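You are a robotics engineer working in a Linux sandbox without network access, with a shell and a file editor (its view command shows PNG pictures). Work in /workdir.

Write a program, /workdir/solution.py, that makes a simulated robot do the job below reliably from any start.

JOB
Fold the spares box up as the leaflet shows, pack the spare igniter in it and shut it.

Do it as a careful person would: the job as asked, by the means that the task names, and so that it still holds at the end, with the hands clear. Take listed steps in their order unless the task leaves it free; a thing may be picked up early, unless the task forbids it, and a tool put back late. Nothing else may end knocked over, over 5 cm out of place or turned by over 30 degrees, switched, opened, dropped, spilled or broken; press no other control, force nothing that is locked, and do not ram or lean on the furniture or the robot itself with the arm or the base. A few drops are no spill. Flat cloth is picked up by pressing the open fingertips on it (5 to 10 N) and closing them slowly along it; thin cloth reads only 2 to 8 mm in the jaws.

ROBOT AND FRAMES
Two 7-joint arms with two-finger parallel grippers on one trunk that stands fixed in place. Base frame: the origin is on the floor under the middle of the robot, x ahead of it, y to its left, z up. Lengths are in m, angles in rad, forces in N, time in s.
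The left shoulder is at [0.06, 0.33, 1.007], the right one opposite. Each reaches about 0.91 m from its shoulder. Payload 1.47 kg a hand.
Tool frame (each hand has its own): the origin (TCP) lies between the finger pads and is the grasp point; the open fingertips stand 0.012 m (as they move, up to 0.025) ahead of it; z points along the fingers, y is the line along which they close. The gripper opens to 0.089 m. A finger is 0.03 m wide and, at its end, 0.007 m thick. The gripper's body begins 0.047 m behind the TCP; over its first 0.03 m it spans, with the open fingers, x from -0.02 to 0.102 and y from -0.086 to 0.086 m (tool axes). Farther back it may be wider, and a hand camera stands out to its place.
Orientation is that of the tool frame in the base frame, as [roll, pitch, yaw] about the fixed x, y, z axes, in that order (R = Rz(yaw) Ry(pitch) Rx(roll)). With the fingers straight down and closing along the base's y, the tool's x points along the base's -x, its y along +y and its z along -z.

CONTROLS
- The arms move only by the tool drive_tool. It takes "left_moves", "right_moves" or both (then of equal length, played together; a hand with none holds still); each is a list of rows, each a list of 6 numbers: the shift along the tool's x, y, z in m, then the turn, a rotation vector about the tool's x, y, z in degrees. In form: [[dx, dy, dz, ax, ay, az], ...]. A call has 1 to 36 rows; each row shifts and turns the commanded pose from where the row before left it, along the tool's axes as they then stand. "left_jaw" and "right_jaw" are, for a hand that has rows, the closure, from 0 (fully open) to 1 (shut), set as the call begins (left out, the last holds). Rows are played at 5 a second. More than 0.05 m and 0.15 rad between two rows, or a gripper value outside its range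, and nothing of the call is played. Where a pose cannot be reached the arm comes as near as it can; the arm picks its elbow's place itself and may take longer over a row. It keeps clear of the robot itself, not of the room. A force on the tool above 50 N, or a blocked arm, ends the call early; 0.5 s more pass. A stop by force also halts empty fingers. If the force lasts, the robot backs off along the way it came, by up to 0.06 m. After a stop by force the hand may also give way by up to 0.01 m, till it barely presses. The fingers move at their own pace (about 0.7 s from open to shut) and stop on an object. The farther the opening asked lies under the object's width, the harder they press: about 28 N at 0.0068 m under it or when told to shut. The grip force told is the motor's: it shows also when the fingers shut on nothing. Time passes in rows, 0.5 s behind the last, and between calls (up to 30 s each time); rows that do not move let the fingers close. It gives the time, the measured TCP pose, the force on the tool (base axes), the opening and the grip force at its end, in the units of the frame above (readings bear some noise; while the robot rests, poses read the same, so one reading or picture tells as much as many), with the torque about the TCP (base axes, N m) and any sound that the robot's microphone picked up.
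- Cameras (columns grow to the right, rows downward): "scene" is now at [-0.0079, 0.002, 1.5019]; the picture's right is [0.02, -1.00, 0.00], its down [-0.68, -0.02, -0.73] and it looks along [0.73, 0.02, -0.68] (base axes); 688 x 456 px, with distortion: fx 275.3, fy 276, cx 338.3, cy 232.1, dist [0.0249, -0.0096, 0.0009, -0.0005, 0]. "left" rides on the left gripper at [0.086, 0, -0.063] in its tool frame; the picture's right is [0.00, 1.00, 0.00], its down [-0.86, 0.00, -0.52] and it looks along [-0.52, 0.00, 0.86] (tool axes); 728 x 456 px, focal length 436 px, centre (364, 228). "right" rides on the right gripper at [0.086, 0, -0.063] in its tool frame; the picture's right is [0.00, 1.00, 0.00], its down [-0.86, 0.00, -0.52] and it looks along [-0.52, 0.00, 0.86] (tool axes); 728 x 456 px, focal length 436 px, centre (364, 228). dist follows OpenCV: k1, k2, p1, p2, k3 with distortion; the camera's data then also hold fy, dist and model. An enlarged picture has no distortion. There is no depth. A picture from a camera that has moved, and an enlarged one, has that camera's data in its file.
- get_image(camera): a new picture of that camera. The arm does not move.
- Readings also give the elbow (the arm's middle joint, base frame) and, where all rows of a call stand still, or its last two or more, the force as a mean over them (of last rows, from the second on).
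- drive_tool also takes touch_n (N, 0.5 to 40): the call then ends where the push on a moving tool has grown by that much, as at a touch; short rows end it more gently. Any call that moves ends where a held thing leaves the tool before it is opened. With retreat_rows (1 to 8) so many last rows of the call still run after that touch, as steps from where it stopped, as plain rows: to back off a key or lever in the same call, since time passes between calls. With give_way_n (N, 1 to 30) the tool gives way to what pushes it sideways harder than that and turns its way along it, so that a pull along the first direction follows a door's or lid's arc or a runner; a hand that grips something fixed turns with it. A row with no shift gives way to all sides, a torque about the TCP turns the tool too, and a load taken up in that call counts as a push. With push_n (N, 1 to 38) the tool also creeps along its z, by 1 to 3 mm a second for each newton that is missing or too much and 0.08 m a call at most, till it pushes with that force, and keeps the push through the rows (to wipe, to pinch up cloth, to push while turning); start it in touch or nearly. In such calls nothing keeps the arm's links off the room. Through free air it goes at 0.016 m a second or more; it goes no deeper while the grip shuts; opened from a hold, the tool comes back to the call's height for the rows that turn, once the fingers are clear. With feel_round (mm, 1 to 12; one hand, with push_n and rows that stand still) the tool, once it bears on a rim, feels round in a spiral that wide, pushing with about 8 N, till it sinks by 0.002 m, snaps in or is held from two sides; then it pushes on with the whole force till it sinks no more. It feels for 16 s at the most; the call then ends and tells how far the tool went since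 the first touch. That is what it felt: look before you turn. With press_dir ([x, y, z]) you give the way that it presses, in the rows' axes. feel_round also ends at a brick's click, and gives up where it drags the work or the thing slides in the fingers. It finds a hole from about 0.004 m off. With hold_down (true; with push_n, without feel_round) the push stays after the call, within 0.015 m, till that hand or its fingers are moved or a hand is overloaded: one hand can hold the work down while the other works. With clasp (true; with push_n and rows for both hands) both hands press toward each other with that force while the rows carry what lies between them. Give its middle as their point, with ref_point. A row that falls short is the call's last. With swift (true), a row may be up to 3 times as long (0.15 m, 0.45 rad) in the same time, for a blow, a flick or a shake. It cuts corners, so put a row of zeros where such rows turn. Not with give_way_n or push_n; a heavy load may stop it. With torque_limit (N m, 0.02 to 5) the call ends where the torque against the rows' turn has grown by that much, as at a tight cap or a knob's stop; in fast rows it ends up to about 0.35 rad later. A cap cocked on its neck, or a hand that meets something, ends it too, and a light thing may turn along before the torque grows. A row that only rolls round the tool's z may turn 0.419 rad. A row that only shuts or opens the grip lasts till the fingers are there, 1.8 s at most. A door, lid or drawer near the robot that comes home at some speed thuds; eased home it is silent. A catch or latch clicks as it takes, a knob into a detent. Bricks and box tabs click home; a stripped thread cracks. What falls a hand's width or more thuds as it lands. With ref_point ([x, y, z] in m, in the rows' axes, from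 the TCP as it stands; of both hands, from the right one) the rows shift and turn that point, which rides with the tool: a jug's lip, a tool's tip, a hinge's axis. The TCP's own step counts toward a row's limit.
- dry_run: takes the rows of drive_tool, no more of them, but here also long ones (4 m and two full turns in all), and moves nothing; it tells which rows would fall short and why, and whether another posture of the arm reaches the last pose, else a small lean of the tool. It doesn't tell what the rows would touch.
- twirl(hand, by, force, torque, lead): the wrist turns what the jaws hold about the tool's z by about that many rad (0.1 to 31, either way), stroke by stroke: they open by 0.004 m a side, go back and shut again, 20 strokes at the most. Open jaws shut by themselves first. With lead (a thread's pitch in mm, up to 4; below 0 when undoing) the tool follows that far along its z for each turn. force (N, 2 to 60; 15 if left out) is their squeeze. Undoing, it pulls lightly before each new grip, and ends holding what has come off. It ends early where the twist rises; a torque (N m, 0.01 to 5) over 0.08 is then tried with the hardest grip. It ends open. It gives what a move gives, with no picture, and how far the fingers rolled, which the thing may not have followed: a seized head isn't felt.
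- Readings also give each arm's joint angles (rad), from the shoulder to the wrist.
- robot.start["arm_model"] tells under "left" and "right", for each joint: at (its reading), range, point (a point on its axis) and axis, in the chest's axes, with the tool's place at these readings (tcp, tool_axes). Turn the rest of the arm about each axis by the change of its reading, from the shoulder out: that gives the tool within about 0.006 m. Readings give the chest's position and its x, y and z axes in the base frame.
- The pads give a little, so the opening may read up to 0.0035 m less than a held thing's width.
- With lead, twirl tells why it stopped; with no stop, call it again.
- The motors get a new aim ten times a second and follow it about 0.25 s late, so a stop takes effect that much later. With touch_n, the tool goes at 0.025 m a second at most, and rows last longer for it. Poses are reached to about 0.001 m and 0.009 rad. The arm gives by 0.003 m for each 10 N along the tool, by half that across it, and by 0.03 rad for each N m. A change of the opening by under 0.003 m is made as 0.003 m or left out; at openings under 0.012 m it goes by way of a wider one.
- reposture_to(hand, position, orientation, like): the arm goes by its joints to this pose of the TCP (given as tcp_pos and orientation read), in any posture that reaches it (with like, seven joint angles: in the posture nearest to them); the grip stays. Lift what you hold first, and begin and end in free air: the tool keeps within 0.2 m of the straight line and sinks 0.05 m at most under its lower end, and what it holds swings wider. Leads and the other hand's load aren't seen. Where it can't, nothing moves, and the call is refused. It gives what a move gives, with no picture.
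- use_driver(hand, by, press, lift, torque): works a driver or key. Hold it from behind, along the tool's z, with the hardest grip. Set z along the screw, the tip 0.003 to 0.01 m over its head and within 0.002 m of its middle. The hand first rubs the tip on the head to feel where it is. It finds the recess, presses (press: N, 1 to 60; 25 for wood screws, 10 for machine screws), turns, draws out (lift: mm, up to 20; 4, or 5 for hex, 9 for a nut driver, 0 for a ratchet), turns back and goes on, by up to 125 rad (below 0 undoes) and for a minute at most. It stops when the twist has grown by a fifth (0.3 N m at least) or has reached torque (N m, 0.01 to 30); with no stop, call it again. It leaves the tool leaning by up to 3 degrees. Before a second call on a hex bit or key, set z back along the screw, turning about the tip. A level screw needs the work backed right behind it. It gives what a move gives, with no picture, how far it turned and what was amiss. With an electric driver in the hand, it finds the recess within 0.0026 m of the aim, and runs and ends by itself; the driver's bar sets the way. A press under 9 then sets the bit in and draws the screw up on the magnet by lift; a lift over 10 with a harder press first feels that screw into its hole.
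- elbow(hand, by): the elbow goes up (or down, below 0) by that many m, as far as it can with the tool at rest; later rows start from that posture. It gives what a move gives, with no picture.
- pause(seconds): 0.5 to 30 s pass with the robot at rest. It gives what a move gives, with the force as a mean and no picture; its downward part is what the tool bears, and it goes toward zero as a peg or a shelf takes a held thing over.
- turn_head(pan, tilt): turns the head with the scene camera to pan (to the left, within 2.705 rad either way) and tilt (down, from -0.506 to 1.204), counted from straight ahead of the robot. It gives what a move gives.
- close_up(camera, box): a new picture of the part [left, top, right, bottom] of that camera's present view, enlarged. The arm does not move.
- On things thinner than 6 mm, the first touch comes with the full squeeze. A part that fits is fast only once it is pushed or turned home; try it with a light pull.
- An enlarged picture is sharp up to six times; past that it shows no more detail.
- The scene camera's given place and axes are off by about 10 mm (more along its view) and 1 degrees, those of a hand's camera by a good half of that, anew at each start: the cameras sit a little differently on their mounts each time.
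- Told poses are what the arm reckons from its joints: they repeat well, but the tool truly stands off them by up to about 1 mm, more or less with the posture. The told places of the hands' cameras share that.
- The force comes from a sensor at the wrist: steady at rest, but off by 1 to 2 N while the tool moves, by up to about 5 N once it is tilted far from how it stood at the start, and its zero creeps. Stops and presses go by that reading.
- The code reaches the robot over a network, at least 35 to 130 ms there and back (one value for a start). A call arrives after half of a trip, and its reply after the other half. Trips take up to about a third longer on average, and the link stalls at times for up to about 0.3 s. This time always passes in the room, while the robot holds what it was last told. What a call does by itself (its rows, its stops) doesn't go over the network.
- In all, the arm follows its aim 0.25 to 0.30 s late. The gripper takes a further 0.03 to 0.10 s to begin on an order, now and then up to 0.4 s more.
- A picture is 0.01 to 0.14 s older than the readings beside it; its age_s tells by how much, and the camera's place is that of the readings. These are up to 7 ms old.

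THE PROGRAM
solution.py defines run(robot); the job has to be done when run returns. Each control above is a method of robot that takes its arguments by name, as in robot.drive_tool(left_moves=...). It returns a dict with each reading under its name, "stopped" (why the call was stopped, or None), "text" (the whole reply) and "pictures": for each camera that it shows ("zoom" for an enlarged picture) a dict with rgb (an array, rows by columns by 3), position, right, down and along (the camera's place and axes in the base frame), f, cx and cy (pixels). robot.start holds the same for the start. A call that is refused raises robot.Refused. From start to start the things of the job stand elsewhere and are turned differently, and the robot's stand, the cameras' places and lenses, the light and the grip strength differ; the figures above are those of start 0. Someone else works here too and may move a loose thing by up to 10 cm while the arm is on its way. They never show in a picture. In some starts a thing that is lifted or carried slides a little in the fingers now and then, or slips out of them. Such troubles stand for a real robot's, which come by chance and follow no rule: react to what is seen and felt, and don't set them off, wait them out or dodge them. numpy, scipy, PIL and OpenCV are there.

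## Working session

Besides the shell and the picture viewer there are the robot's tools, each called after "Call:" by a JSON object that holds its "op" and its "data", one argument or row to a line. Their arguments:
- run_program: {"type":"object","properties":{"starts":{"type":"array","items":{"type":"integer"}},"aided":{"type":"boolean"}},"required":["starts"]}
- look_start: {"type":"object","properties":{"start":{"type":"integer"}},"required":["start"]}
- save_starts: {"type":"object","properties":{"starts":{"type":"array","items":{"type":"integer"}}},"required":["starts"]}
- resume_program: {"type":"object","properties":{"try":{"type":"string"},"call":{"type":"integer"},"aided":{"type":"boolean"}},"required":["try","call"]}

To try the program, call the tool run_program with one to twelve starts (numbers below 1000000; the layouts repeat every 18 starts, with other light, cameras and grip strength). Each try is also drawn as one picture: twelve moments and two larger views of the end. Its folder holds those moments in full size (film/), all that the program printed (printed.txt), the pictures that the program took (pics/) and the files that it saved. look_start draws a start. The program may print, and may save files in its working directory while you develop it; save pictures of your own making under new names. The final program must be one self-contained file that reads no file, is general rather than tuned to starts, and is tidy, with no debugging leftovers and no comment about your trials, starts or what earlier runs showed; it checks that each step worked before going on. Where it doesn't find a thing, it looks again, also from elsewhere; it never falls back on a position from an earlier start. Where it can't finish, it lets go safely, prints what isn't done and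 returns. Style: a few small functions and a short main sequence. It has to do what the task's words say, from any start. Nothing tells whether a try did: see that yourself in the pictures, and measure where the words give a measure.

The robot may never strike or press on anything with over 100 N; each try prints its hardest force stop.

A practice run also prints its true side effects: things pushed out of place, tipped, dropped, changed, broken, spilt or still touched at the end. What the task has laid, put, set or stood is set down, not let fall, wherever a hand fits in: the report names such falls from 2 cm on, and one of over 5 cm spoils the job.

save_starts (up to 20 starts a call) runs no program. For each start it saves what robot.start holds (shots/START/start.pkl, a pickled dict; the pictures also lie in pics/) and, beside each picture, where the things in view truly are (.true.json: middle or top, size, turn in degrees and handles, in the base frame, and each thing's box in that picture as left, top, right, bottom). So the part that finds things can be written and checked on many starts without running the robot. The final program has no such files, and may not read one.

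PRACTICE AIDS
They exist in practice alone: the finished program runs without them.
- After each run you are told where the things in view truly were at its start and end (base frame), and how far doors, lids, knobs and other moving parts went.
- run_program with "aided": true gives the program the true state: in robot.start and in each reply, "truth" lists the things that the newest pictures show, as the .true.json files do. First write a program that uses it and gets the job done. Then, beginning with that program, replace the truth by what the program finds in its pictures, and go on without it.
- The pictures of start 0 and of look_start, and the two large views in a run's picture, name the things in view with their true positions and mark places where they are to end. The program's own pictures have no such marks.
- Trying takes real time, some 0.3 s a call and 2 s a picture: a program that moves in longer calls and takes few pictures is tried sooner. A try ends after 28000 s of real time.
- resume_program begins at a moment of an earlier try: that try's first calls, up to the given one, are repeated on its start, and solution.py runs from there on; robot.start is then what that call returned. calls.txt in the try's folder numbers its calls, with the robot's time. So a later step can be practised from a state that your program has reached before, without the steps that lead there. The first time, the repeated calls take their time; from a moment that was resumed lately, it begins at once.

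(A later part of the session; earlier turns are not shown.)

```bash
cd /workdir && ls runs/039_start2 runs/039_start2/pics; cat dev/off.py; cat dev/mont.py; cat runs/039_start2/states.txt | cut -c1-600 | tail -1
```

```text
runs/039_start2:
calls.txt
film
film.png
log.txt
pics
printed.txt
solution.py
states.txt

runs/039_start2/pics:
000_left.json
000_left.png
000_right.json
000_right.png
000_scene.json
000_scene.png
008_scene.json
008_scene.png
009_zoom.json
009_zoom.png
011_left.json
011_left.png
014_left.json
014_left.png
017_left.json
017_left.png
019_zoom.json
019_zoom.png
022_zoom.json
022_zoom.png
029_zoom.json
029_zoom.png
030_zoom.json
030_zoom.png
033_zoom.json
033_zoom.png
047_zoom.json
047_zoom.png
050_zoom.json
050_zoom.png
059_zoom.json
059_zoom.png
062_zoom.json
062_zoom.png
071_zoom.json
071_zoom.png
073_zoom.json
073_zoom.png
082_zoom.json
082_zoom.png
085_zoom.json
085_zoom.png
093_zoom.json
093_zoom.png
095_zoom.json
095_zoom.png
104_zoom.json
104_zoom.png
106_zoom.json
106_zoom.png
114_zoom.json
114_zoom.png
import pickle,json,time,sys,glob
for f in sorted(glob.glob('/workdir/src/[a-d]_*.py')): exec(open(f).read())
np.set_printoptions(precision=1,suppress=True,linewidth=170)
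def undist(p):
    if 'dist' not in p: return p
    K=np.array([[p['f'],0,p['cx']],[0,p['fy'],p['cy']],[0,0,1]]); K2=K.copy(); K2[1,1]=p['f']; K2[:2]*=2
    m=cv2.initUndistortRectifyMap(K,np.array(p['dist']),None,K2,(1376,912),cv2.CV_32FC1)
    return dict(p,rgb=cv2.remap(p['rgb'],*m,cv2.INTER_CUBIC),f=2*p['f'],cx=2*p['cx'],cy=2*p['cy'])
def loadpic(f):
    p=json.load(open(f.replace('.png','.json'))); p['rgb']=cv2.imread(f)[...,::-1].copy(); return undist(p)
def shot(s):
    return undist(pickle.load(open(f'/workdir/shots/{s}/start.pkl','rb'))['pictures']['scene']),{a['name']:a for a in json.load(open(f'/workdir/shots/{s}/pics/000_scene.true.json'))['things']}
def yaw_of(B): return np.degrees(np.arctan2(-B[0,1],B[1,1]))
def draw(v,faces=None,c=None,r=(250,350),z=1):
    im=np.zeros(MAP_CELLS+(3,),'u1'); im[v.card]=(60,100,140); im[v.mat]=(40,90,30); im[v.blue]=(255,60,0); im[~v.plain]//=2
    if faces is not None:
        P=v.cells(np.vstack(faces)[v.rim(faces)])
        if c is None: c=P.mean(0)
        for q in P: cv2.circle(im,(int(round(q[1])),int(round(q[0]))),1,(255,255,255),-1)
    if c is not None:
        im=cv2.getRectSubPix(im,(2*r[1],2*r[0]),(float(int(c[1]))+.5,float(int(c[0]))+.5))
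    return cv2.resize(im[::-1,::-1],None,fx=z,fy=z,interpolation=cv2.INTER_AREA)
def mont(ims,cols):
    ims=ims+[ims[0]*0]*(-len(ims)%cols)
    cv2.imwrite('/workdir/pics/t.png',np.vstack([np.hstack(ims[i:i+cols]) for i in range(0,len(ims),cols)]))
import sys,glob
from PIL import Image,ImageDraw
# usage: mont.py run pattern [cols] [scale] [first] [last]
d=sorted(glob.glob('/workdir/runs/*'))[-1] if sys.argv[1]=='-' else glob.glob(f'/workdir/runs/{sys.argv[1]}*')[0]
fs=sorted(f for p in sys.argv[2].split(',') for f in glob.glob(f'{d}/{p}') if '/000_' not in f)
cols=int(sys.argv[3]) if len(sys.argv)>3 else 2
sc=float(sys.argv[4]) if len(sys.argv)>4 else 1
if len(sys.argv)>5: fs=fs[int(sys.argv[5]):int(sys.argv[6]) if len(sys.argv)>6 else None]
ims=[Image.open(f).convert('RGB') for f in fs]
w=int(max(i.size[0] for i in ims)*sc);h=int(max(i.size[1] for i in ims)*sc)
o=Image.new('RGB',(w*cols,h*((len(ims)+cols-1)//cols)))
for k,(i,f) in enumerate(zip(ims,fs)):
    i=i.resize((int(i.size[0]*sc),int(i.size[1]*sc)),Image.LANCZOS); ImageDraw.Draw(i).text((3,3),f.split('/')[-1],fill=(255,255,0))
    o.paste(i,((k%cols)*w,(k//cols)*h))
o.save('/workdir/pics/t.png'); print(len(fs),o.size)
(37, 'park_igniter', {'box': [[0.5726615415817169, 0.819791899687507, 0.0, 0.4273988197963299], [-0.819791899687507, 0.5726615415817168, 0.0, -0.006515660652028699], [0.0, 0.0, 0.9999999999999999, 0.7397013672005619], [0.0, 0.0, 0.0, 1.0]], 'stand': [[0.999992310738438, -0.003921538473484075, 0.0, 0.37893252596086935], [0.003921538473484075, 0.999992310738438, 0.0, -0.004588238460283899], [0.0, 0.0, 0.9999999999999999, 0.7397013672005619], [0.0, 0.0, 0.0, 1.0]], 'angles': {}, 'corr': [[0.9999644159040203, -0.008443705530963309, 7.08471060360153e-05, -0.009833511981040802], [0.00844405596880401
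```

```bash
cd /workdir && python3 dev/mont.py 039_start2 'pics/047_zoom.png,pics/059_zoom.png,pics/071_zoom.png,pics/082_zoom.png,pics/093_zoom.png,pics/104_zoom.png,pics/114_zoom.png,pics/029_zoom.png' 4 0.55
```

```text
8 (1512, 496)
```

View /workdir/pics/t.png

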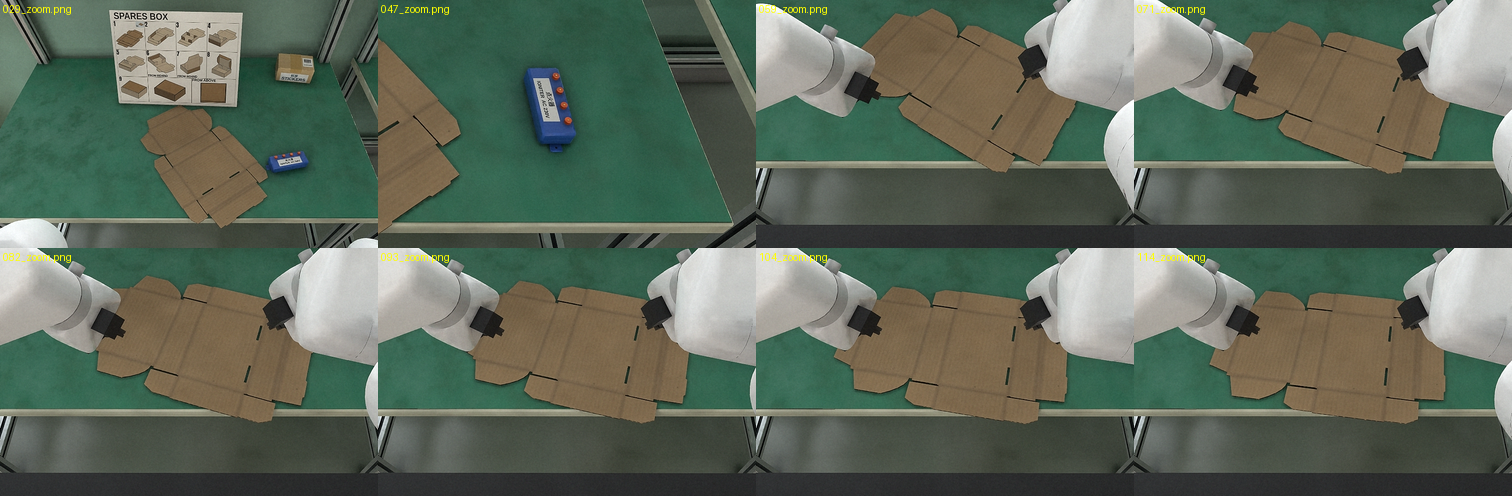

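```bash
cd /workdir && cat runs/039_start11/log.txt | cut -c1-200 | sed -n 1,125p | grep -v -E 'fit q|calibrate:|clear_the_view:'; cat dev/kin.py | head -60
```

```text
== clear_the_view call 6 t 12 err [ 101.  -187.    10.2] -171.0 [550.   0. 750.] q
== find_blank call 7 t 12 err [ -2.2 -19.9   6.9] -0.7 [446.8 167.1 746.7] q
== calibrate call 15 t 28 err [ 0.   1.5 13.5] -0.5 [449.  188.5 753.3] q
    . 16 arrive:572 F [ 0.1 -0.1  0. ] A [ 0.   0.  -0.3] o 88.9 0.0 
   look 17 err [-0.   1.5 13.5] -0.5
    . 18 arrive:576 F [0.1 0.1 0.1] A [-0.1  0.3  0. ] o 88.9 0.0 
    . 19 shift<touch:463 F [ 0.4 -0.1  0.4] A [-0.1  0.  -0.1] o 88.9 0.0 
    . 20 leave:562 F [ 0.   0.1 -0.2] A [-0.4 -0.1 -0.1] o 88.9 0.0 
    . 21 go_home:566 F [ 0.6  0.1 -0.3] A [ 0.   0.2 -0.3] o 88.9 0.0 
    . 22 go_home:567 F [ 0.4 -0.2  0.3] A [ 0.2 -0.2  0. ] o 88.9 0.0 
== feel_level call 22 t 45 err [-0.   1.5 -0.3] -0.5 [449.  188.5 740.5] q
   igniter 24 [ 647.7 -224.6] err [-0.3 -3.6] 0
    . 25 pick_igniter:730 F [0.2 0.2 0.2] A [-0.1  0.1  0.2] o 88.9 71.2 
   igniter 26 [ 647.7 -224.6] err [-0.3 -3.6] 0
    . 27 pick_igniter:735 F [0.4 0.1 0.2] A [-0.1 -0.2  0. ] o 88.9 71.2 
    . 28 pick_igniter:736 F [0.4 0.  0.2] A [-0.1 -0.3  0.3] o 88.9 71.2 
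    . 29 grip<pick_igniter:736 F [ 0.3 -0.1  0.1] A [-0.6  0.4  1.2] o 88.9 43.9 
    . 30 grip<pick_igniter:736 F [ 0.2 -0.   0.1] A [ 0.2  0.1 -0.1] o 88.9 43.9 
   pick_igniter None
    . 31 carry_igniter:742 F [ 0.3 -0.1  0. ] A [ 0.   0.  -1.4] o 88.9 43.9 
    . 32 shift<touch:463 F [-0.  -0.2  0.2] A [ 0.  -0.3  0.2] o 88.9 43.9 
    . 33 grip<carry_igniter:748 F [ 0.4 -0.3  0. ] A [-0.  -0.2  0. ] o 88.9 58.5 
    . 34 shift<carry_igniter:749 F [0.  0.  0.2] A [-0.2  0.  -0.4] o 88.9 58.5 
   carry_igniter 0.007131652890283526
    . 35 go_home:566 F [0.2 0.1 0. ] A [ 0.1 -0.   0.1] o 88.9 58.5 
    . 36 go_home:567 F [ 0.1 -0.2 -0.2] A [-0.2 -0.2 -0.3] o 88.9 58.5 
   igniter 37 [ 520.7 -161.2] err [-3.3 -1.2] 0
    . 38 pick_igniter:730 F [ 0.2 -0.   0.1] A [-0.1  0.   0. ] o 70.7 58.5 
   igniter 39 [ 520.6 -161.2] err [-3.4 -1.2] 0
    . 40 pick_igniter:735 F [ 0.1 -0.1  0.3] A [-0.2 -0.2  0. ] o 70.7 58.5 
    . 41 pick_igniter:736 F [0.1 0.1 0.1] A [-0.  -0.3 -0.1] o 70.7 58.5 
    . 42 grip<pick_igniter:736 F [ 0.3 -0.   0.4] A [-0.1 -0.2  0.2] o 43.9 58.5 
    . 43 grip<pick_igniter:736 F [ 0.3 -0.1  0.4] A [-0.1 -0.3 -0.1] o 43.9 58.5 
   pick_igniter None
    . 44 carry_igniter:742 F [ 0.5  0.3 -0.9] A [-0.2 -0.1  0. ] o 43.9 58.5 
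    . 45 shift<touch:463 F [-0.2  0.1 -0.4] A [-0.1 -0.2 -0.1] o 43.9 58.5 
    . 46 grip<carry_igniter:748 F [ 0.2 -0.1  0.3] A [-0.2 -0.1  0. ] o 58.5 58.5 
    . 47 shift<carry_igniter:749 F [ 0.2 -0.1  0.2] A [ 0.1 -0.2  0. ] o 58.5 58.5 
   carry_igniter 0.009431457448113974
    . 48 go_home:566 F [-0.2 -0.2 -0.5] A [-0.  -0.2 -0.1] o 58.5 58.5 
    . 49 go_home:567 F [ 0.7 -0.1  0.6] A [-0.  -0.1  0. ] o 58.5 58.5 
   igniter 50 [581.8 410.2] err [-2.2  0.2] 0
== park_igniter call 50 t 100 err [-0.   1.5 -0.3] -0.5 [449.  188.5 740.5] q
    . 51 arrive:572 F [ 0.  -0.5  0.3] A [-0.2 -0.1 -0.2] o 0.0 0.0 
   look 52 err [ 0.4  1.9 -0.3] -0.5
    . 53 arrive:576 F [-0.2 -0.2  0.2] A [-0.1 -0.1  0.2] o 0.0 0.0 
    . 54 shift<touch:463 F [ 0.  -0.4  1.7] A [-0.1 -0.1 -0.1] o 0.0 0.0 
    . 55 shift<touch:463 F [ 0.2 -0.4  1.1] A [-0.1 -0.3  0.3] o 0.0 0.0 
    . 56 drag_to_stand:707 F [-0.8 -3.   6.6] A [-1.3 -2.7  7.2] o 0.0 0.0 
    . 57 drag_to_stand:707 F [-1.6 -4.7  8.4] A [-1.4 -3.4  9.6] o 0.0 0.0 
    . 58 drag_to_stand:709 F [ 0.1 -0.5  0.1] A [-0.1  0.2  0. ] o 0.0 0.0 
    . 59 leave:562 F [ 0.4 -0.3  0.3] A [-0.1 -0.2 -0.1] o 0.0 0.0 
   look 60 err [ 0.1 -2.2  0.7] -0.1
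  !! 61 arrive:572 right hand out of reach, approached as far as the arm can: row 2 (row 2: joint 7 at its end (1 is at the shoulder); short by 0.029 m and 0.017 rad)
    . 61 arrive:572 F [-0.  -0.4  0.2] A [-0.1 -0.2  0. ] o 0.0 0.0 
  !!OFF 61 arrive:572 right 27 [ 1.3  1.4 -1.9  2.5 -1.5 -1.6  3.1]
   look 62 err [-0.1 -0.9  0.7] 0.0
  !! 63 arrive:572 right hand out of reach, approached as far as the arm can: row 1 (row 1: joint 7 at its end (1 is at the shoulder); short by 0.026 m and 0.017 rad)
    . 63 arrive:572 F [ 0.3 -0.5  0.2] A [-0.  -0.1 -0.1] o 0.0 0.0 
  !!OFF 63 arrive:572 right 26 [ 1.4  1.4 -1.9  2.5 -1.5 -1.6  3.1]
  !! 66 go_home:566 right hand out of reach, approached as far as the arm can: row 1 (row 1: joint 6, 7 at its end (1 is at the shoulder); short by 0.02 m and 0.0 rad)
    . 66 go_home:566 F [ 0.1 -0.3 -0.1] A [-0.  -0.1 -0.2] o 0.0 0.0 
  !!OFF 66 go_home:566 left 41 [-0.9 -0.7  1.4  2.3  1.1  0.8  1. ]
  !!OFF 66 go_home:566 right 68 [ 1.3  1.5 -2.   2.5 -1.6 -1.7  3.1]
    . 67 go_home:567 F [ 0.2 -0.   0.1] A [-0.  -0.2  0. ] o 0.0 0.0 
  !!OFF 67 go_home:567 left 39 [-0.9 -0.6  0.4  2.5  0.2  1.2 -0.6]
  !!OFF 67 go_home:567 right 63 [ 0.8  0.7 -1.8  2.1 -2.4 -1.3  1.9]
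    . 69 views:602 F [-0.  -0.4 -0.1] A [-0.2  0.   0. ] o 88.9 0.0 
  !!OFF 69 views:602 left 40 [-0.5 -1.1  0.7  2.5  0.7  1.  -0.1]
  !!OFF 69 views:602 right 63 [ 0.8  0.7 -1.8  2.1 -2.4 -1.3  1.9]
    . 71 views:604 F [ 0.2 -0.4 -0.2] A [-0.1 -0.2  0.1] o 88.9 0.0 
  !!OFF 71 views:604 left 39 [-0.9 -0.6  0.4  2.5  0.2  1.2 -0.6]
  !!OFF 71 views:604 right 63 [ 0.8  0.7 -1.8  2.1 -2.4 -1.3  1.9]
    . 72 views:602 F [ 0.1 -0.1 -0.1] A [ 0.1 -0.4  0. ] o 88.9 88.9 
  !!OFF 72 views:602 left 39 [-0.9 -0.6  0.4  2.5  0.2  1.2 -0.6]
  !!OFF 72 views:602 right 68 [ 1.8  1.2 -2.4  2.3 -2.  -1.4  2.4]
    . 74 views:604 F [-0.1 -0.2  0.1] A [-0.  -0.1  0.2] o 88.9 88.9 
  !!OFF 74 views:604 left 39 [-0.9 -0.6  0.4  2.5  0.2  1.2 -0.6]
  !!OFF 74 views:604 right 63 [ 0.8  0.6 -1.8  2.  -2.5 -1.3  2. ]
   look 74 err [ 4.2 -4.8  0.7] 0.3
  !! 75 arrive:572 right hand out of reach, approached as far as the arm can: row 12 (row 12: joint 7 at its end (1 is at the shoulder); short by 0.01 m and 0.052 rad)
    . 75 arrive:572 F [-0.  -0.2 -0.1] A [-0.2  0.   0. ] o 0.0 0.0 
  !! 78 go_home:566 right hand out of reach, approached as far as the arm can: row 1 (row 1: joint 6, 7 at its end (1 is at the shoulder); short by 0.025 m and 0.0 rad)
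    . 78 go_home:566 F [ 0.2 -0.4  0.1] A [ 0.1 -0.2  0.2] o 0.0 0.0 
  !!OFF 78 go_home:566 left 40 [-0.9 -0.6  1.5  2.3  1.   0.7  1.1]
  !!OFF 78 go_home:566 right 62 [ 1.3  1.4 -1.9  2.5 -1.6 -1.7  3.1]
    . 79 go_home:567 F [0.  0.1 0.4] A [-0.  -0.2  0.2] o 0.0 0.0 
  !!OFF 79 go_home:567 left 41 [-0.8 -0.5  0.4  2.5  0.2  1.2 -0.6]
  !!OFF 79 go_home:567 right 60 [ 0.8  0.7 -1.8  2.  -2.4 -1.3  1.9]
    . 81 views:602 F [ 0.2 -0.7  0. ] A [-0.2 -0.4  0.3] o 88.9 0.0 
  !!OFF 81 views:602 left 41 [-0.5 -1.1  0.7  2.5  0.7  1.  -0.1]
  !!OFF 81 views:602 right 60 [ 0.8  0.7 -1.8  2.  -2.4 -1.3  1.9]
    . 83 views:604 F [ 0.4 -0.   0.4] A [-0.4  0.2 -0.1] o 88.9 0.0 
  !!OFF 83 views:604 left 40 [-0.8 -0.5  0.3  2.5  0.2  1.2 -0.6]
  !!OFF 83 views:604 right 60 [ 0.8  0.7 -1.8  2.  -2.4 -1.3  1.9]
    . 84 views:602 F [0.2 0.1 0.2] A [-0.3  0.1 -0.1] o 88.9 88.9 
  !!OFF 84 views:602 left 40 [-0.8 -0.5  0.3  2.5  0.2  1.2 -0.6]
  !!OFF 84 views:602 right 62 [ 1.8  1.2 -2.3  2.3 -2.  -1.4  2.4]
    . 86 views:604 F [ 0.4 -0.   0.2] A [-0.2 -0.3  0.1] o 88.9 88.9 
  !!OFF 86 views:604 left 40 [-0.8 -0.5  0.3  2.5  0.2  1.2 -0.6]
  !!OFF 86 views:604 right 60 [ 0.8  0.6 -1.7  2.  -2.5 -1.3  2. ]
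   look 86 err [ 4.8 -4.8  0.7] 0.2
class Arm:
    def __init__(s, model, chest):
        s.at=np.array(model['at']); s.rng=np.array(model['range']); s.pt=np.array(model['point'])+chest; s.ax=np.array([unit(a) for a in model['axis']])
        s.T0=pose(np.array(model['tcp'])+chest, Rot.from_matrix(np.array(model['tool_axes']).T).as_matrix())
    def fk(s,q):
        T=np.eye(4); P=[];A=[]
        for i in range(7):
            P.append(T[:3,:3]@s.pt[i]+T[:3,3]); A.append(T[:3,:3]@s.ax[i])
            R=cv2.Rodrigues(s.ax[i]*(q[i]-s.at[i]))[0]; T=T@pose(s.pt[i]-R@s.pt[i],R)
        return T@s.T0,np.array(P),np.array(A)
    def ik(s,T,q,pull=None,n=60):
        q=np.array(q,float)
        for _ in range(n):
            F,P,A=s.fk(q)
            e=np.r_[T[:3,3]-F[:3,3],0.3*cv2.Rodrigues(T[:3,:3]@F[:3,:3].T)[0].ravel()]
            J=np.r_[np.cross(A,F[:3,3]-P).T,0.3*A.T]
            Ji=J.T@np.linalg.inv(J@J.T+1e-4*np.eye(6)); dq=Ji@e
            if pull is not None: dq+=(np.eye(7)-Ji@J)@(0.3*(pull-q))
            dq*=min(1,0.4/max(np.abs(dq).max(),1e-9))
            q=np.clip(q+dq,s.rng[:,0]+0.03,s.rng[:,1]-0.03)
            if np.abs(dq).max()<1e-4: break
        return q,np.linalg.norm(e)
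```

```bash
cd /workdir && cat dev/model.py | cut -c1-1500; cat dev/t8.py; grep -n "" runs/039_start11/calls.txt | sed -n 55,66p | cut -c1-250
```

```text
MODEL={'left': {'at': [1.83504, -0.57788, -1.3275, 2.05862, -0.58451, 1.29085, -2.40821], 'range': [[-3.05433, 3.05433], [-2.02458, 2.05949], [-3.05433, 3.05433], [-0.05236, 3.15905], [-3.05433, 3.05433], [-1.65806, 3.10669], [-3.05433, 3.05433]], 'point': [[0.06, 0.33, 0.0], [0.06, 0.33, 0.0], [0.1018, 0.4845, 0.2454], [0.1482, 0.461, 0.2523], [0.4347, 0.2605, 0.2198], [0.4347, 0.2605, 0.2198], [0.4912, 0.2096, 0.1228]], 'axis': [[0.0, 0.0, -1.0], [0.9653, -0.2612, 0.0], [-0.1427, -0.5273, -0.8376], [0.4449, 0.7218, -0.5302], [-0.7141, 0.6432, 0.2764], [0.6693, 0.743, 0.0002], [-0.0001, -0.0002, 1.0]], 'slides': [False, False, False, False, False, False, False], 'tcp': [0.4912, 0.2096, -0.027], 'tool_axes': [[-1.0, 0.0, -0.0001], [-0.0001, 1.0, 0.0002], [0.0001, 0.0002, -1.0]]}, 'right': {'at': [1.4378, -0.43267, -0.89012, 2.17398, -0.34889, 1.26816, -2.4384], 'range': [[-3.05433, 3.05433], [-2.02458, 2.05949], [-3.05433, 3.05433], [-0.05236, 3.15905], [-3.05433, 3.05433], [-1.65806, 3.10669], [-3.05433, 3.05433]], 'point': [[0.06, -0.33, 0.0], [0.06, -0.33, 0.0], [0.0437, -0.4518, 0.266], [0.0881, -0.4274, 0.2799], [0.3712, -0.2222, 0.2475], [0.3712, -0.2222, 0.2475], [0.4292, -0.1731, 0.1505]], 'axis': [[0.0, 0.0, 1.0], [-0.9912, 0.1327, 0.0], [-0.0556, -0.4156, 0.9079], [-0.5302, 0.7828, 0.3258], [0.7283, 0.6172, -0.2977], [-0.6467, 0.7628, -0.0006], [0.0007, -0.0002, -1.0]], 'slides': [False, False, False, False, False, False, False], 'tcp': [0.4293, -0.1731, 0.0007], 't
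exec(open('dev/off.py').read()); ims=[]
for s in range(18):
    p,t=shot(s); v=View(p,BENCH_GUESS)
    B=search_box(v,pose([0.55,0,BENCH_GUESS]),{},range(0,360,4)); B,a,q=fit_box(v,B,{},0.05); b=t['spares box']
    Bt=nudged(pose(np.r_[b['centre'][:2],0.74]),0,0,b['yaw']); v=View(p,0.74,Bt@np.linalg.inv(B)); B=Bt
    if B[1,1]<0: B=B@np.diag([-1,1,1,1])
    I=igniter_in(v); g=t['spare igniter']; be=Bench(v,B); S=choose_stand(be,B); m=B[1,1]<0
    boxes=[between(B,S,u) for u in np.linspace(0,1,6)]
    spot=choose_spot(be,I[:3,3],[1 if m else -1],boxes,S); mid=choose_spot(be,I[:3,3],[1,-1],[B])
    print(s,(I[:2,3]-g['centre'][:2])*1000,'%.0f'%((yaw_of(I)-g['yaw']+90)%180-90),np.array(cv2.minAreaRect(igniter_cells(v))[1]),'edge %.3f %.1f'%(be.front,np.degrees(be.slope)),'stand',S[:2,3]*100,'spot',spot[:2]*100,mid[:2]*100 if m else '')
    im=np.zeros(MAP_CELLS+(3,),'u1'); im[be.distance>0]=(40,90,30); im[v.card]=(60,100,140); im[v.blue]=(255,60,0)
    for f in box_faces(S,{}): cv2.polylines(im,[to_cells(f)[:,::-1].astype('i4')],True,(255,255,255),2)
    for q in [spot]+[mid]*int(m): c=to_cells(q).astype(int); cv2.rectangle(im,(c[1]-22,c[0]-66),(c[1]+22,c[0]+66),(0,255,255),4)
    c=to_cells(apply(S,[0.28,0.05,0])).astype(int); cv2.circle(im,(c[1],c[0]),10,(0,0,255),-1)
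    im=cv2.resize(im[100:850,200:1500][::-1,::-1],None,fx=0.25,fy=0.25,interpolation=cv2.INTER_AREA); cv2.putText(im,str(s),(3,15),0,0.5,(255,255,255),1); ims.append(im)
mont(ims,4)
55:55 110.8 s drive_tool
56:56 118.8 s drive_tool
57:57 121.3 s drive_tool
58:58 123.5 s drive_tool
59:59 125.9 s drive_tool
60:60 126.1 s close_up
61:61 127.8 s drive_tool
62:62 127.9 s close_up
63:63 129.0 s drive_tool
64:64 129.1 s close_up
65:65 129.5 s close_up
66:66 130.8 s drive_tool
```

```bash
cd /workdir && for s in 12 9; do echo "### $s"; sed -n '/== crease_back/,$p' runs/039_start$s/log.txt | cut -c1-170 | grep -v -E 'pick_igniter|carry_igniter|OFF'; done; ls runs/039_start12/film runs/039_start12/pics | tail -12
```

```text
### 12
== crease_back() call 274 t 553 err [-3.7  0.3  0.1] -0.6 [420.3 123.3 739.9] q
   fit q 0.97 
   look 275 err [-3.7  0.3  0.1] -0.5
    . 276 fold_wings_and_flap:1005 F [ 0.4 -0.3  0.6] A [-0.3  0.3 -0.3] o 0.0 88.8 
    . 277 fold_wings_and_flap:1007 F [ 0.3 -0.3  0.5] A [-0.   0.2 -0.3] o 0.0 88.8 
    . 278 grip<fold_wings_and_flap:1008 F [ 0.2 -0.2  0.4] A [-0.4  0.1 -0.1] o 0.0 2.9 BW=45
    . 279 grip<fold_wings_and_flap:1008 F [ 0.2 -0.3  0.6] A [-0.2  0.1 -0.1] o 0.0 2.9 
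    . 280 fold_wings_and_flap:1010 F [ 0.2 -0.3  0.5] A [-0.1  0.3 -0.3] o 0.0 2.9 BW=51 LID=2
    . 281 fold_wing:990 F [-0.1 -0.8  0.6] A [-0.1  0.2 -0.2] o 0.0 2.9 
    . 282 fold_wing:991 F [ 0.  -0.5  0.4] A [-0.4  0.1 -0.5] o 0.0 2.9 
    . 283 fold_wing:993 F [-3.1 -2.4  1.5] A [ 3.2  1.7 -1. ] o 0.0 2.9 lw=106
    . 284 fold_wing:993 F [-0.3 -2.8  2.9] A [ 0.8  2.4 -1.5] o 0.0 3.2 LID=5 lw=154
    . 285 wait<fold_wing:995 F [-0.2 -3.1  2.1] A [ 0.1  2.4 -1.1] o 0.0 3.2 lw=156
    . 286 fold_wing:996 F [ 0.  -0.4  0.3] A [ 0.1  0.  -0.4] o 0.0 2.9 LID=3 lw=93
    . 287 fold_wing:990 F [0.1 0.2 0.7] A [-0.2  0.1 -0.3] o 0.0 2.9 
    . 288 fold_wing:991 F [ 0.2 -0.7  0.9] A [-0.2  0.3 -0.3] o 0.0 2.9 
    . 289 fold_wing:993 F [ 4.  -0.3  0.6] A [-3.6  0.4 -0.3] o 0.0 3.2 BW=48 LID=1 rw=112 flap=3
    . 290 fold_wing:993 F [ 2.7 -2.3  1.8] A [-3.1  1.7 -0.6] o 0.0 2.9 BW=52 LID=3 rw=152 flap=0
    . 291 wait<fold_wing:995 F [ 2.5 -2.1  1.5] A [-2.6  1.8 -0.6] o 0.0 2.9 rw=154
    . 292 fold_wing:996 F [ 0.1 -0.5  0.6] A [-0.1  0.3 -0.4] o 0.0 2.9 rw=92
    . 293 fold_wings_and_flap:1013 F [ 0.3 -0.4  0.6] A [-0.7 -0.1 -0.5] o 0.0 2.9 
    . 294 fold_wings_and_flap:1014 F [ 0.1 -0.5  0.6] A [-0.5  0.1  1.6] o 0.0 2.9 LID=5 flap=94
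    . 295 wait<fold_wings_and_flap:1015 F [ 0.1 -0.5  0.6] A [-0.4 -0.1  1.2] o 0.0 2.9 
    . 296 fold_wings_and_flap:1016 F [ 0.2 -0.3  0.7] A [-0.2 -0.3  0.2] o 0.0 2.9 BW=50 LID=2 flap=57
    . 297 grip<fold_wings_and_flap:1017 F [ 0.  -0.3  0.5] A [-0.3 -0.3  0.2] o 0.0 44.0 BW=42 flap=55
    . 298 fold_wings_and_flap:1018 F [ 0.2 -0.4  0.7] A [-0.6 -0.2 -0.1] o 0.0 44.0 
    . 299 fold_wings_and_flap:1019 F [ 0.  -0.3  0.9] A [-0.6  0.2 -0.1] o 0.0 44.0 
    . 300 leave:562 F [ 0.2 -0.6  0.6] A [-0.4  0.3  0.1] o 0.0 44.0 
   fit q 0.96 {'back': 42, 'near wing': 92, 'far wing': 94, 'flap': 57}
   look 301 err [-3.1  0.6  0.1] -0.0
== fold_wings_and_flap() call 301 t 649 err [-3.1  0.6  0.1] -0.0 [418.9 123.6 739.9] q
   igniter 302 [688.1 -92.5] err [-3.9 -3.5] -0
   igniter 304 [687.9 -92.3] err [-4.1 -3.3] -1
   fit q 0.96 
   look 309 err [-3.3  0.7  0.1] 0.0
    . 311 shift<touch:463 F [ 0.5 -0.2  0.5] A [-0.2  0.1  0.4] o 44.0 44.0 
    . 314 leave:562 F [ 0.4 -0.3  0.7] A [-0.   0.4  0.2] o 58.4 44.0 
   igniter 315 [421.8 124.5] err [-2.2  2.5] -0
    . 316 leave:562 F [ 0.1 -0.2  0.5] A [-0.2  0.3  0.1] o 58.4 44.0 
   fit q 0.95 
   look 317 err [-3.3  0.7  0.1] 0.1
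== pack_igniter() call 317 t 675 err [-3.3  0.7  0.1] 0.1 [418.7 123.7 739.9] q
    . 318 shut_lid:1060 F [ 0.1 -0.5  0.4] A [-0.2  0.4  0.1] o 0.0 88.8 
   fit q 0.96 
   look 319 err [-3.2  0.6  0.1] 0.1
    . 320 shut_lid:1062 F [ 0.4 -0.5  0.5] A [-0.1  0.4  0. ] o 0.0 88.8 
    . 321 shut_lid:1063 F [ 0.3 -0.5  0.4] A [0.5 0.8 1. ] o 0.0 88.8 BW=90 LID=33 rbe=90 lbe=90
    . 322 shut_lid:1065 F [ 0.1 -1.8  0.9] A [-0.3  1.7  1.1] o 0.0 88.8 LID=64
    . 323 shut_lid:1067 F [ 0.2 -0.2  0.7] A [-0.3  0.7  0.9] o 0.0 88.8 
    . 324 shut_lid:1068 F [ 0.  -4.1  2.1] A [-0.3  3.4 -1.5] o 0.0 88.8 BW=85 LID=72 flap=92
    . 325 shut_lid:1069 F [ 0.3 -5.4  5.4] A [-1.4  5.1  3.7] o 0.0 89.3 LID=76
    . 326 shift<shut_lid:1071 F [ 0.  -0.6  0.9] A [-0.8  2.4  4.3] o 0.0 89.3 flap=90
    . 327 shut_lid:1074 F [ 0.3 -0.2  0.7] A [-4.6  2.8 14. ] o 0.0 89.6 
    . 328 shift<shut_lid:1079 F [ 0.4 -0.1  0.8] A [ 0.  -0.1 -0.1] o 0.0 88.8 
    . 329 shift<shut_lid:1080 F [ 0.2 -0.3  0.7] A [-0.3  0.2 -0.4] o 0.0 88.8 
    . 330 leave:562 F [ 0.2 -0.1  0.5] A [-0.   0.4  0. ] o 0.0 88.8 
   fit q 0.99 {'back': 85, 'lid': 77, 'flap': 90}
   look 331 err [-3.8  0.6  0.1] -0.6
== shut_lid() call 331 t 707 err [-3.8  0.6  0.1] -0.6 [419.2 120.6 739.9] q
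    . 332 go_home:566 F [0.2 0.  0.3] A [-0.3  0.3 -0.7] o 0.0 88.8 
    . 333 go_home:567 F [ 0.3 -0.3  0.7] A [-0.1  0.4  0.1] o 0.0 88.8 
END 333 
### 9
== crease_back() call 256 t 519 err [ 1.3  2.  -0.2] -0.1 [534.3  39.  739.6] q
   fit q 0.91 
   look 257 err [ 1.3  2.  -0.2] -0.1
    . 258 fold_wings_and_flap:1005 F [-0.2  0.4 -0.1] A [-0.9  0.5 -0.2] o 0.0 88.8 
    . 259 fold_wings_and_flap:1007 F [-0.1  0.3 -0.1] A [-0.8  0.4  0.2] o 0.0 88.8 
    . 260 grip<fold_wings_and_flap:1008 F [-0.1  0.3  0. ] A [-0.6  0.4  0.1] o 0.0 2.7 BW=45
    . 261 grip<fold_wings_and_flap:1008 F [-0.   0.3  0. ] A [-0.4  0.4  0.2] o 0.0 2.7 
    . 262 fold_wings_and_flap:1010 F [-0.1  0.4  0. ] A [-0.   0.7  0. ] o 0.0 2.7 BW=51 LID=2
    . 263 fold_wing:990 F [-0.2  0.1 -0.1] A [-0.6  0.5  0. ] o 0.0 2.7 
    . 264 fold_wing:991 F [-0.4  0.1  0. ] A [-0.4  0.3 -0.1] o 0.0 2.7 
    . 265 fold_wing:993 F [-4.2  0.7  1. ] A [ 3.4 -0.2 -1.1] o 0.0 3.2 rw=117
    . 266 fold_wing:993 F [-2.8 -1.   2.1] A [ 2.   1.8 -0.8] o 0.0 2.7 rw=158
    . 267 wait<fold_wing:995 F [-2.5 -1.1  1.2] A [ 1.7  1.8 -0.8] o 0.0 2.7 
    . 268 fold_wing:996 F [-0.3  0.4 -0.1] A [-0.5  0.7  0. ] o 0.0 2.7 rw=95
    . 269 fold_wing:990 F [-0.3  0.1 -0.1] A [-0.5  0.4 -0.4] o 0.0 2.7 
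    . 270 fold_wing:991 F [-0.1  0.3 -0.3] A [-0.4  0.2 -0.1] o 0.0 2.7 
    . 271 fold_wing:993 F [ 2.8 -1.3  0.2] A [-3.7  1.5 -0.4] o 0.0 2.7 lw=104
    . 272 fold_wing:993 F [ 0.6 -3.   1.4] A [-2.2  3.3 -0.3] o 0.0 3.2 LID=4 lw=143
    . 273 wait<fold_wing:995 F [ 0.  -2.3  1.9] A [-1.2  3.  -0.5] o 0.0 3.2 lw=148
    . 274 fold_wing:996 F [-0.4  0.1 -0.1] A [-0.9  0.9  0. ] o 0.0 2.7 lw=88
    . 275 fold_wings_and_flap:1013 F [-0.3  0.4 -0.1] A [-0.6  0.5 -0.3] o 0.0 2.7 
    . 276 fold_wings_and_flap:1014 F [-0.3  0.3 -0.1] A [0.1 0.3 1. ] o 0.0 3.2 flap=93
    . 277 wait<fold_wings_and_flap:1015 F [-0.3  0.3 -0.2] A [0.4 0.1 1.2] o 0.0 3.2 
    . 278 fold_wings_and_flap:1016 F [-0.4  0.4 -0.2] A [-0.2  0.2  0. ] o 0.0 2.7 LID=2 flap=57
    . 279 grip<fold_wings_and_flap:1017 F [-0.1  0.4 -0.1] A [-0.1  0.7  0.1] o 0.0 44.0 BW=42 flap=54
    . 280 fold_wings_and_flap:1018 F [-0.3  0.3 -0.2] A [-0.2  0.2 -0.4] o 0.0 44.0 
    . 281 fold_wings_and_flap:1019 F [-0.3  0.4 -0.1] A [-0.6  0.3 -0.2] o 0.0 44.0 
    . 282 leave:562 F [-0.4  0.4 -0.1] A [-0.2  0.2  0.1] o 0.0 44.0 
   fit q 0.97 {'back': 43, 'near wing': 92, 'far wing': 91, 'flap': 54}
   look 283 err [ 0.6  1.  -0.2] -0.3
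== fold_wings_and_flap() call 283 t 619 err [ 0.6  1.  -0.2] -0.3 [533.6  40.  739.6] q
   igniter 284 [529.8 339.8] err [-4.2 -0.2] 0
   igniter 286 [529.8 339.8] err [-4.2 -0.2] 0
   fit q 0.97 
   look 291 err [ 0.9  0.8 -0.2] -0.4
    . 293 shift<touch:463 F [-0.2  0.6  0. ] A [-0.   0.6  0.2] o 44.0 44.0 
    . 296 leave:562 F [-0.4  0.8 -0.3] A [-0.3  0.5  0. ] o 58.3 44.0 
    . 299 go_home:566 F [ 0.1  0.4 -0.2] A [-0.1  0.6 -0.1] o 58.3 44.0 
    . 300 go_home:567 F [-0.   0.5 -0.2] A [-0.3  0.5  0. ] o 58.3 44.0 
   igniter 301 [544.1  41.6] err [4.1 2.6] 0
    . 302 leave:562 F [ 0.1  0.5 -0.3] A [-0.4  0.5 -0.1] o 58.3 44.0 
   fit q 0.98 
   look 303 err [ 0.4  0.9 -0.2] -0.3
== pack_igniter() call 303 t 648 err [ 0.4  0.9 -0.2] -0.3 [533.4  39.9 739.6] q
    . 304 shut_lid:1060 F [-0.1 -0.  -0.3] A [-1.   0.2 -0.3] o 0.0 88.3 
   fit q 0.98 
   look 305 err [ 0.5  1.  -0.2] -0.3
    . 306 shut_lid:1062 F [-0.   0.4  0. ] A [-0.6  0.5  0.1] o 0.0 88.3 
    . 307 shut_lid:1063 F [-0.1  0.2  0. ] A [-0.8  1.3  1.4] o 0.0 88.8 BW=90 LID=33 rbe=90 lbe=90
    . 308 shut_lid:1065 F [ 0.  -0.8  0. ] A [-0.8  1.5  1. ] o 0.0 88.8 LID=64
    . 309 shut_lid:1067 F [-0.   0.5 -0.3] A [-0.3  0.6  1.1] o 0.0 88.8 
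    . 310 shut_lid:1068 F [ 0.  -3.   1.5] A [-0.9  3.2 -1. ] o 0.0 88.8 BW=85 LID=72 flap=91
    . 311 shut_lid:1069 F [ 0.2 -2.7  1. ] A [-0.8  3.8 -1.2] o 0.0 88.8 LID=79 flap=93
    . 312 shift<shut_lid:1071 F [-0.4  0.5  0. ] A [-0.3  0.7  0. ] o 0.0 88.3 
    . 313 shut_lid:1074 F [-0.4  0.6  0.1] A [-0.1  1.4  2.6] o 0.0 88.8 LID=81
    . 314 shut_lid:1074 F [-0.3  0.5  0. ] A [-1.1  0.6  1.4] o 0.0 88.8 BW=87 LID=85
    . 315 shut_lid:1074 F [-0.2  0.7 -0.1] A [-0.8  1.3  1.6] o 0.0 88.8 LID=89 flap=90
    . 316 shut_lid:1074 F [-0.3  0.5  0. ] A [-0.2  0.5  2.4] o 0.0 88.8 LID=92 flap=87
    . 317 wait<shut_lid:1078 F [-0.3  0.6  0. ] A [-0.3  0.3  0.8] o 0.0 88.8 
    . 318 shift<shut_lid:1079 F [-0.5  0.5  0. ] A [-0.3  0.3  0. ] o 0.0 88.3 
    . 319 shift<shut_lid:1080 F [-0.3  0.6  0.1] A [-0.4  0.2 -0.1] o 0.0 88.3 
    . 320 leave:562 F [-0.1  0.1 -0.3] A [-0.3  0.3 -0.2] o 0.0 88.3 
   fit q 0.70 {'back': 87, 'lid': 90, 'flap': 90}
   fit q 0.00 {'back': 10, 'lid': 90, 'flap': 90}
    . 323 go_home:566 F [-0.   0.4 -0.2] A [-0.3  0.7 -0.1] o 0.0 88.3 
    . 324 go_home:567 F [-0.1  0.7  0.2] A [-0.2  0.8 -0.3] o 0.0 88.3 
   fit q 0.97 {'back': 86, 'lid': 91, 'flap': 90}
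   look 325 err [-0.1  2.1 -0.2] 0.1
== shut_lid() call 325 t 702 err [-0.1  2.1 -0.2] 0.1 [532.9  47.1 739.6] q
    . 326 go_home:566 F [-0.1  0.6  0.1] A [ 0.1  0.2 -0.3] o 0.0 88.3 
    . 327 go_home:567 F [-0.1  0.6  0. ] A [-0.   0.4 -0.4] o 0.0 88.3 
END 327 
349_zoom.json
349_zoom.png
354_zoom.json
354_zoom.png
360_zoom.json
360_zoom.png
362_zoom.json
362_zoom.png
365_zoom.json
365_zoom.png
377_zoom.json
377_zoom.png
```

```bash
cd /workdir && python3 dev/mont.py 039_start12 'pics/377_zoom.png,pics/365_zoom.png' 2 1.1; cat runs/039_start12/printed.txt | tail -5; ls runs/039_start12/film; grep -E "^\(317" runs/039_start12/states.txt | cut -c1-100
```

```text
2 (1512, 497)
00_0s.png
01_18s.png
02_45s.png
03_87s.png
04_113s.png
05_155s.png
06_197s.png
07_255s.png
08_320s.png
09_456s.png
10_574s.png
11_712s.png
(317, 'pack_igniter()', {'box': [[0.9986819905718706, 0.05132525409002606, 0.0, 0.41871101817379125]
```

View /workdir/pics/t.png

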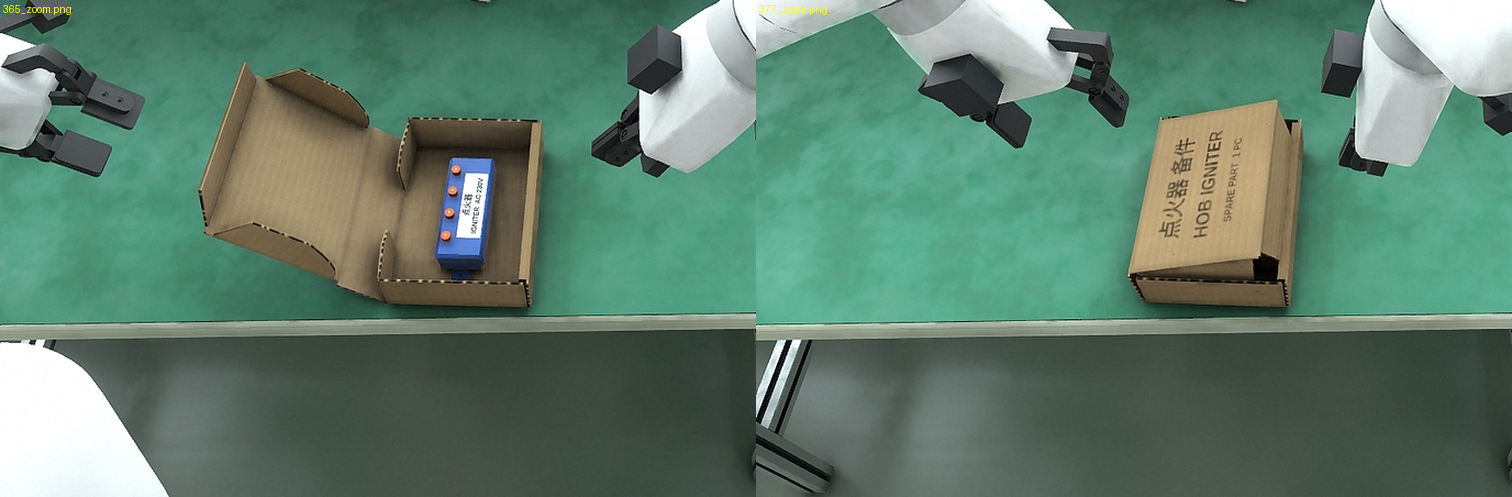

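```bash
cd /workdir && grep -h -B2 -A3 '!!STOP' runs/03[89]*/log.txt | cut -c1-220; grep -rh "left the tool" runs/*/printed.txt runs/*/log.txt | cut -c1-250 | sort | uniq -c | sort -rn | head; grep -rh -i -E "stopped|as much as" runs/0[0-2]*/printed.txt | cut -c1-260 | head -12
```

```text
    . 73 shift<pry_up:811 F [-8.  -2.6  4.7] A [ 1.6  0.5 22.3] o 90.4 0.0 
    . 74 shift<pry_up:811 F [-9.2 -2.2  3.4] A [ 1.6  0.4 21.9] o 90.4 0.0 
  !!STOP 75 pry_up:816 stopped in row 5 (right hand): the held thing left the tool; the commanded pose is now the measured one
    . 75 pry_up:816 F [-0.1 -0.2 -0.4] A [0.1 0.4 0.9] o 88.8 0.0 
    . 76 pry_up:818 F [ 0.1 -0.1  0.2] A [-0.5 -0.2  1.9] o 88.8 0.0 
    . 77 fold_side:846 F [-0.1 -0.2  0. ] A [ 0.  -0.1  2.7] o 88.8 0.0 
--
    . 225 roll_front:915 F [0.3 0.8 5.3] A [-1.5  2.6 24.5] o 48.3 0.0 rfe=93 lfe=93 RS=90 LS=90 FW=91 WT=98 IW=32
    . 226 grip<roll_front:917 F [-0.5 -2.1  5.3] A [-1.8  2.3 24.5] o 36.5 0.0 IW=38
  !!STOP 227 roll_front:918 stopped in row 4 (right hand): the held thing left the tool; the commanded pose is now the measured one
    . 227 roll_front:918 F [ 0.6 -1.   2.9] A [-0.6  0.4  3. ] o 36.0 0.0 rfe=91 lfe=91 IW=46
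    . 228 grip<roll_front:919 F [ 0.3 -4.4  4.3] A [-0.8  1.3  3.5] o 29.1 0.0 IW=54
    . 229 roll_front:920 F [0.9 0.5 3.9] A [-0.8  1.5  3.2] o 27.5 0.0 IW=58
--
    . 207 grip<roll_front:917 F [ 0.3 -1.2  4. ] A [-0.9  3.2 22. ] o 36.7 0.0 IW=40
  !!OFF 207 grip<roll_front:917 right 16 [ 0.6  0.6 -0.2  1.9  1.3  0.7 -0.6]
  !!STOP 208 roll_front:918 stopped in row 4 (left hand): the held thing left the tool; the commanded pose is now the measured one
    . 208 roll_front:918 F [-0.3 -1.1  3.1] A [-1.1  0.8  2.8] o 35.9 0.0 rfe=91 lfe=91 IW=46
    . 209 grip<roll_front:919 F [-0.5 -3.2  3.9] A [-1.1  1.8  2.9] o 28.1 0.0 IW=56
    . 210 roll_front:920 F [-0.1  2.   6.8] A [-0.5  1.7  2.8] o 27.3 0.0 IW=58
      3 STOP stopped in row 2 (right hand): the held thing left the tool; the commanded pose is now the measured one
      1 STOP stopped in row 1 (right hand): the held thing left the tool; the commanded pose is now the measured one
      1   !!STOP 75 pry_up:816 stopped in row 5 (right hand): the held thing left the tool; the commanded pose is now the measured one
      1   !!STOP 227 roll_front:918 stopped in row 4 (right hand): the held thing left the tool; the commanded pose is now the measured one
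      1   !!STOP 208 roll_front:918 stopped in row 4 (left hand): the held thing left the tool; the commanded pose is now the measured one
{'stopped': None, 'text': 't: 0.0\nleft_tcp_pos: [0.318, 0.6364, 1.0253]\nleft_orientation: [-3.14, 0.0, -3.141]\nleft_contact_force: [0.0, 0.0, 0.0]\nleft_torque: [0.0, 0.0, 0.0]\nleft_opening: 0.0887\nleft_grasp_force: 0.0\nleft_joint angles: [-0.524, -0.276
dict_keys(['stopped', 'text', 't', 'left_tcp_pos', 'left_orientation', 'left_contact_force', 'left_torque', 'left_opening', 'left_grasp_force', 'left_joint angles', 'left_elbow', 'right_tcp_pos', 'right_orientation', 'right_contact_force', 'right_torque', 'rig
taken dict_keys(['stopped', 'text', 'taken', 'truth', 'pictures'])
{'stopped': None, 'text': 'every row is in reach', 'every row is in reach': '', 'truth': [{'name': 'spares box', 'centre': [0.561, 0.11, 0.741], 'size': [0.173, 0.133, 0.003], 'yaw': 14.0, 'tilt': 0, 'foot_top_z': [0.74, 0.743]}, {'name': 'spare igniter', 'cen
    s.b.go(**{h:up(s.b.cmd[h],-d)},touch_n=N,step=0.002); assert s.b.last['stopped']
    s.b.go(**{h:up(s.b.cmd[h],-d)},touch_n=N,step=0.002); assert s.b.last['stopped']
```

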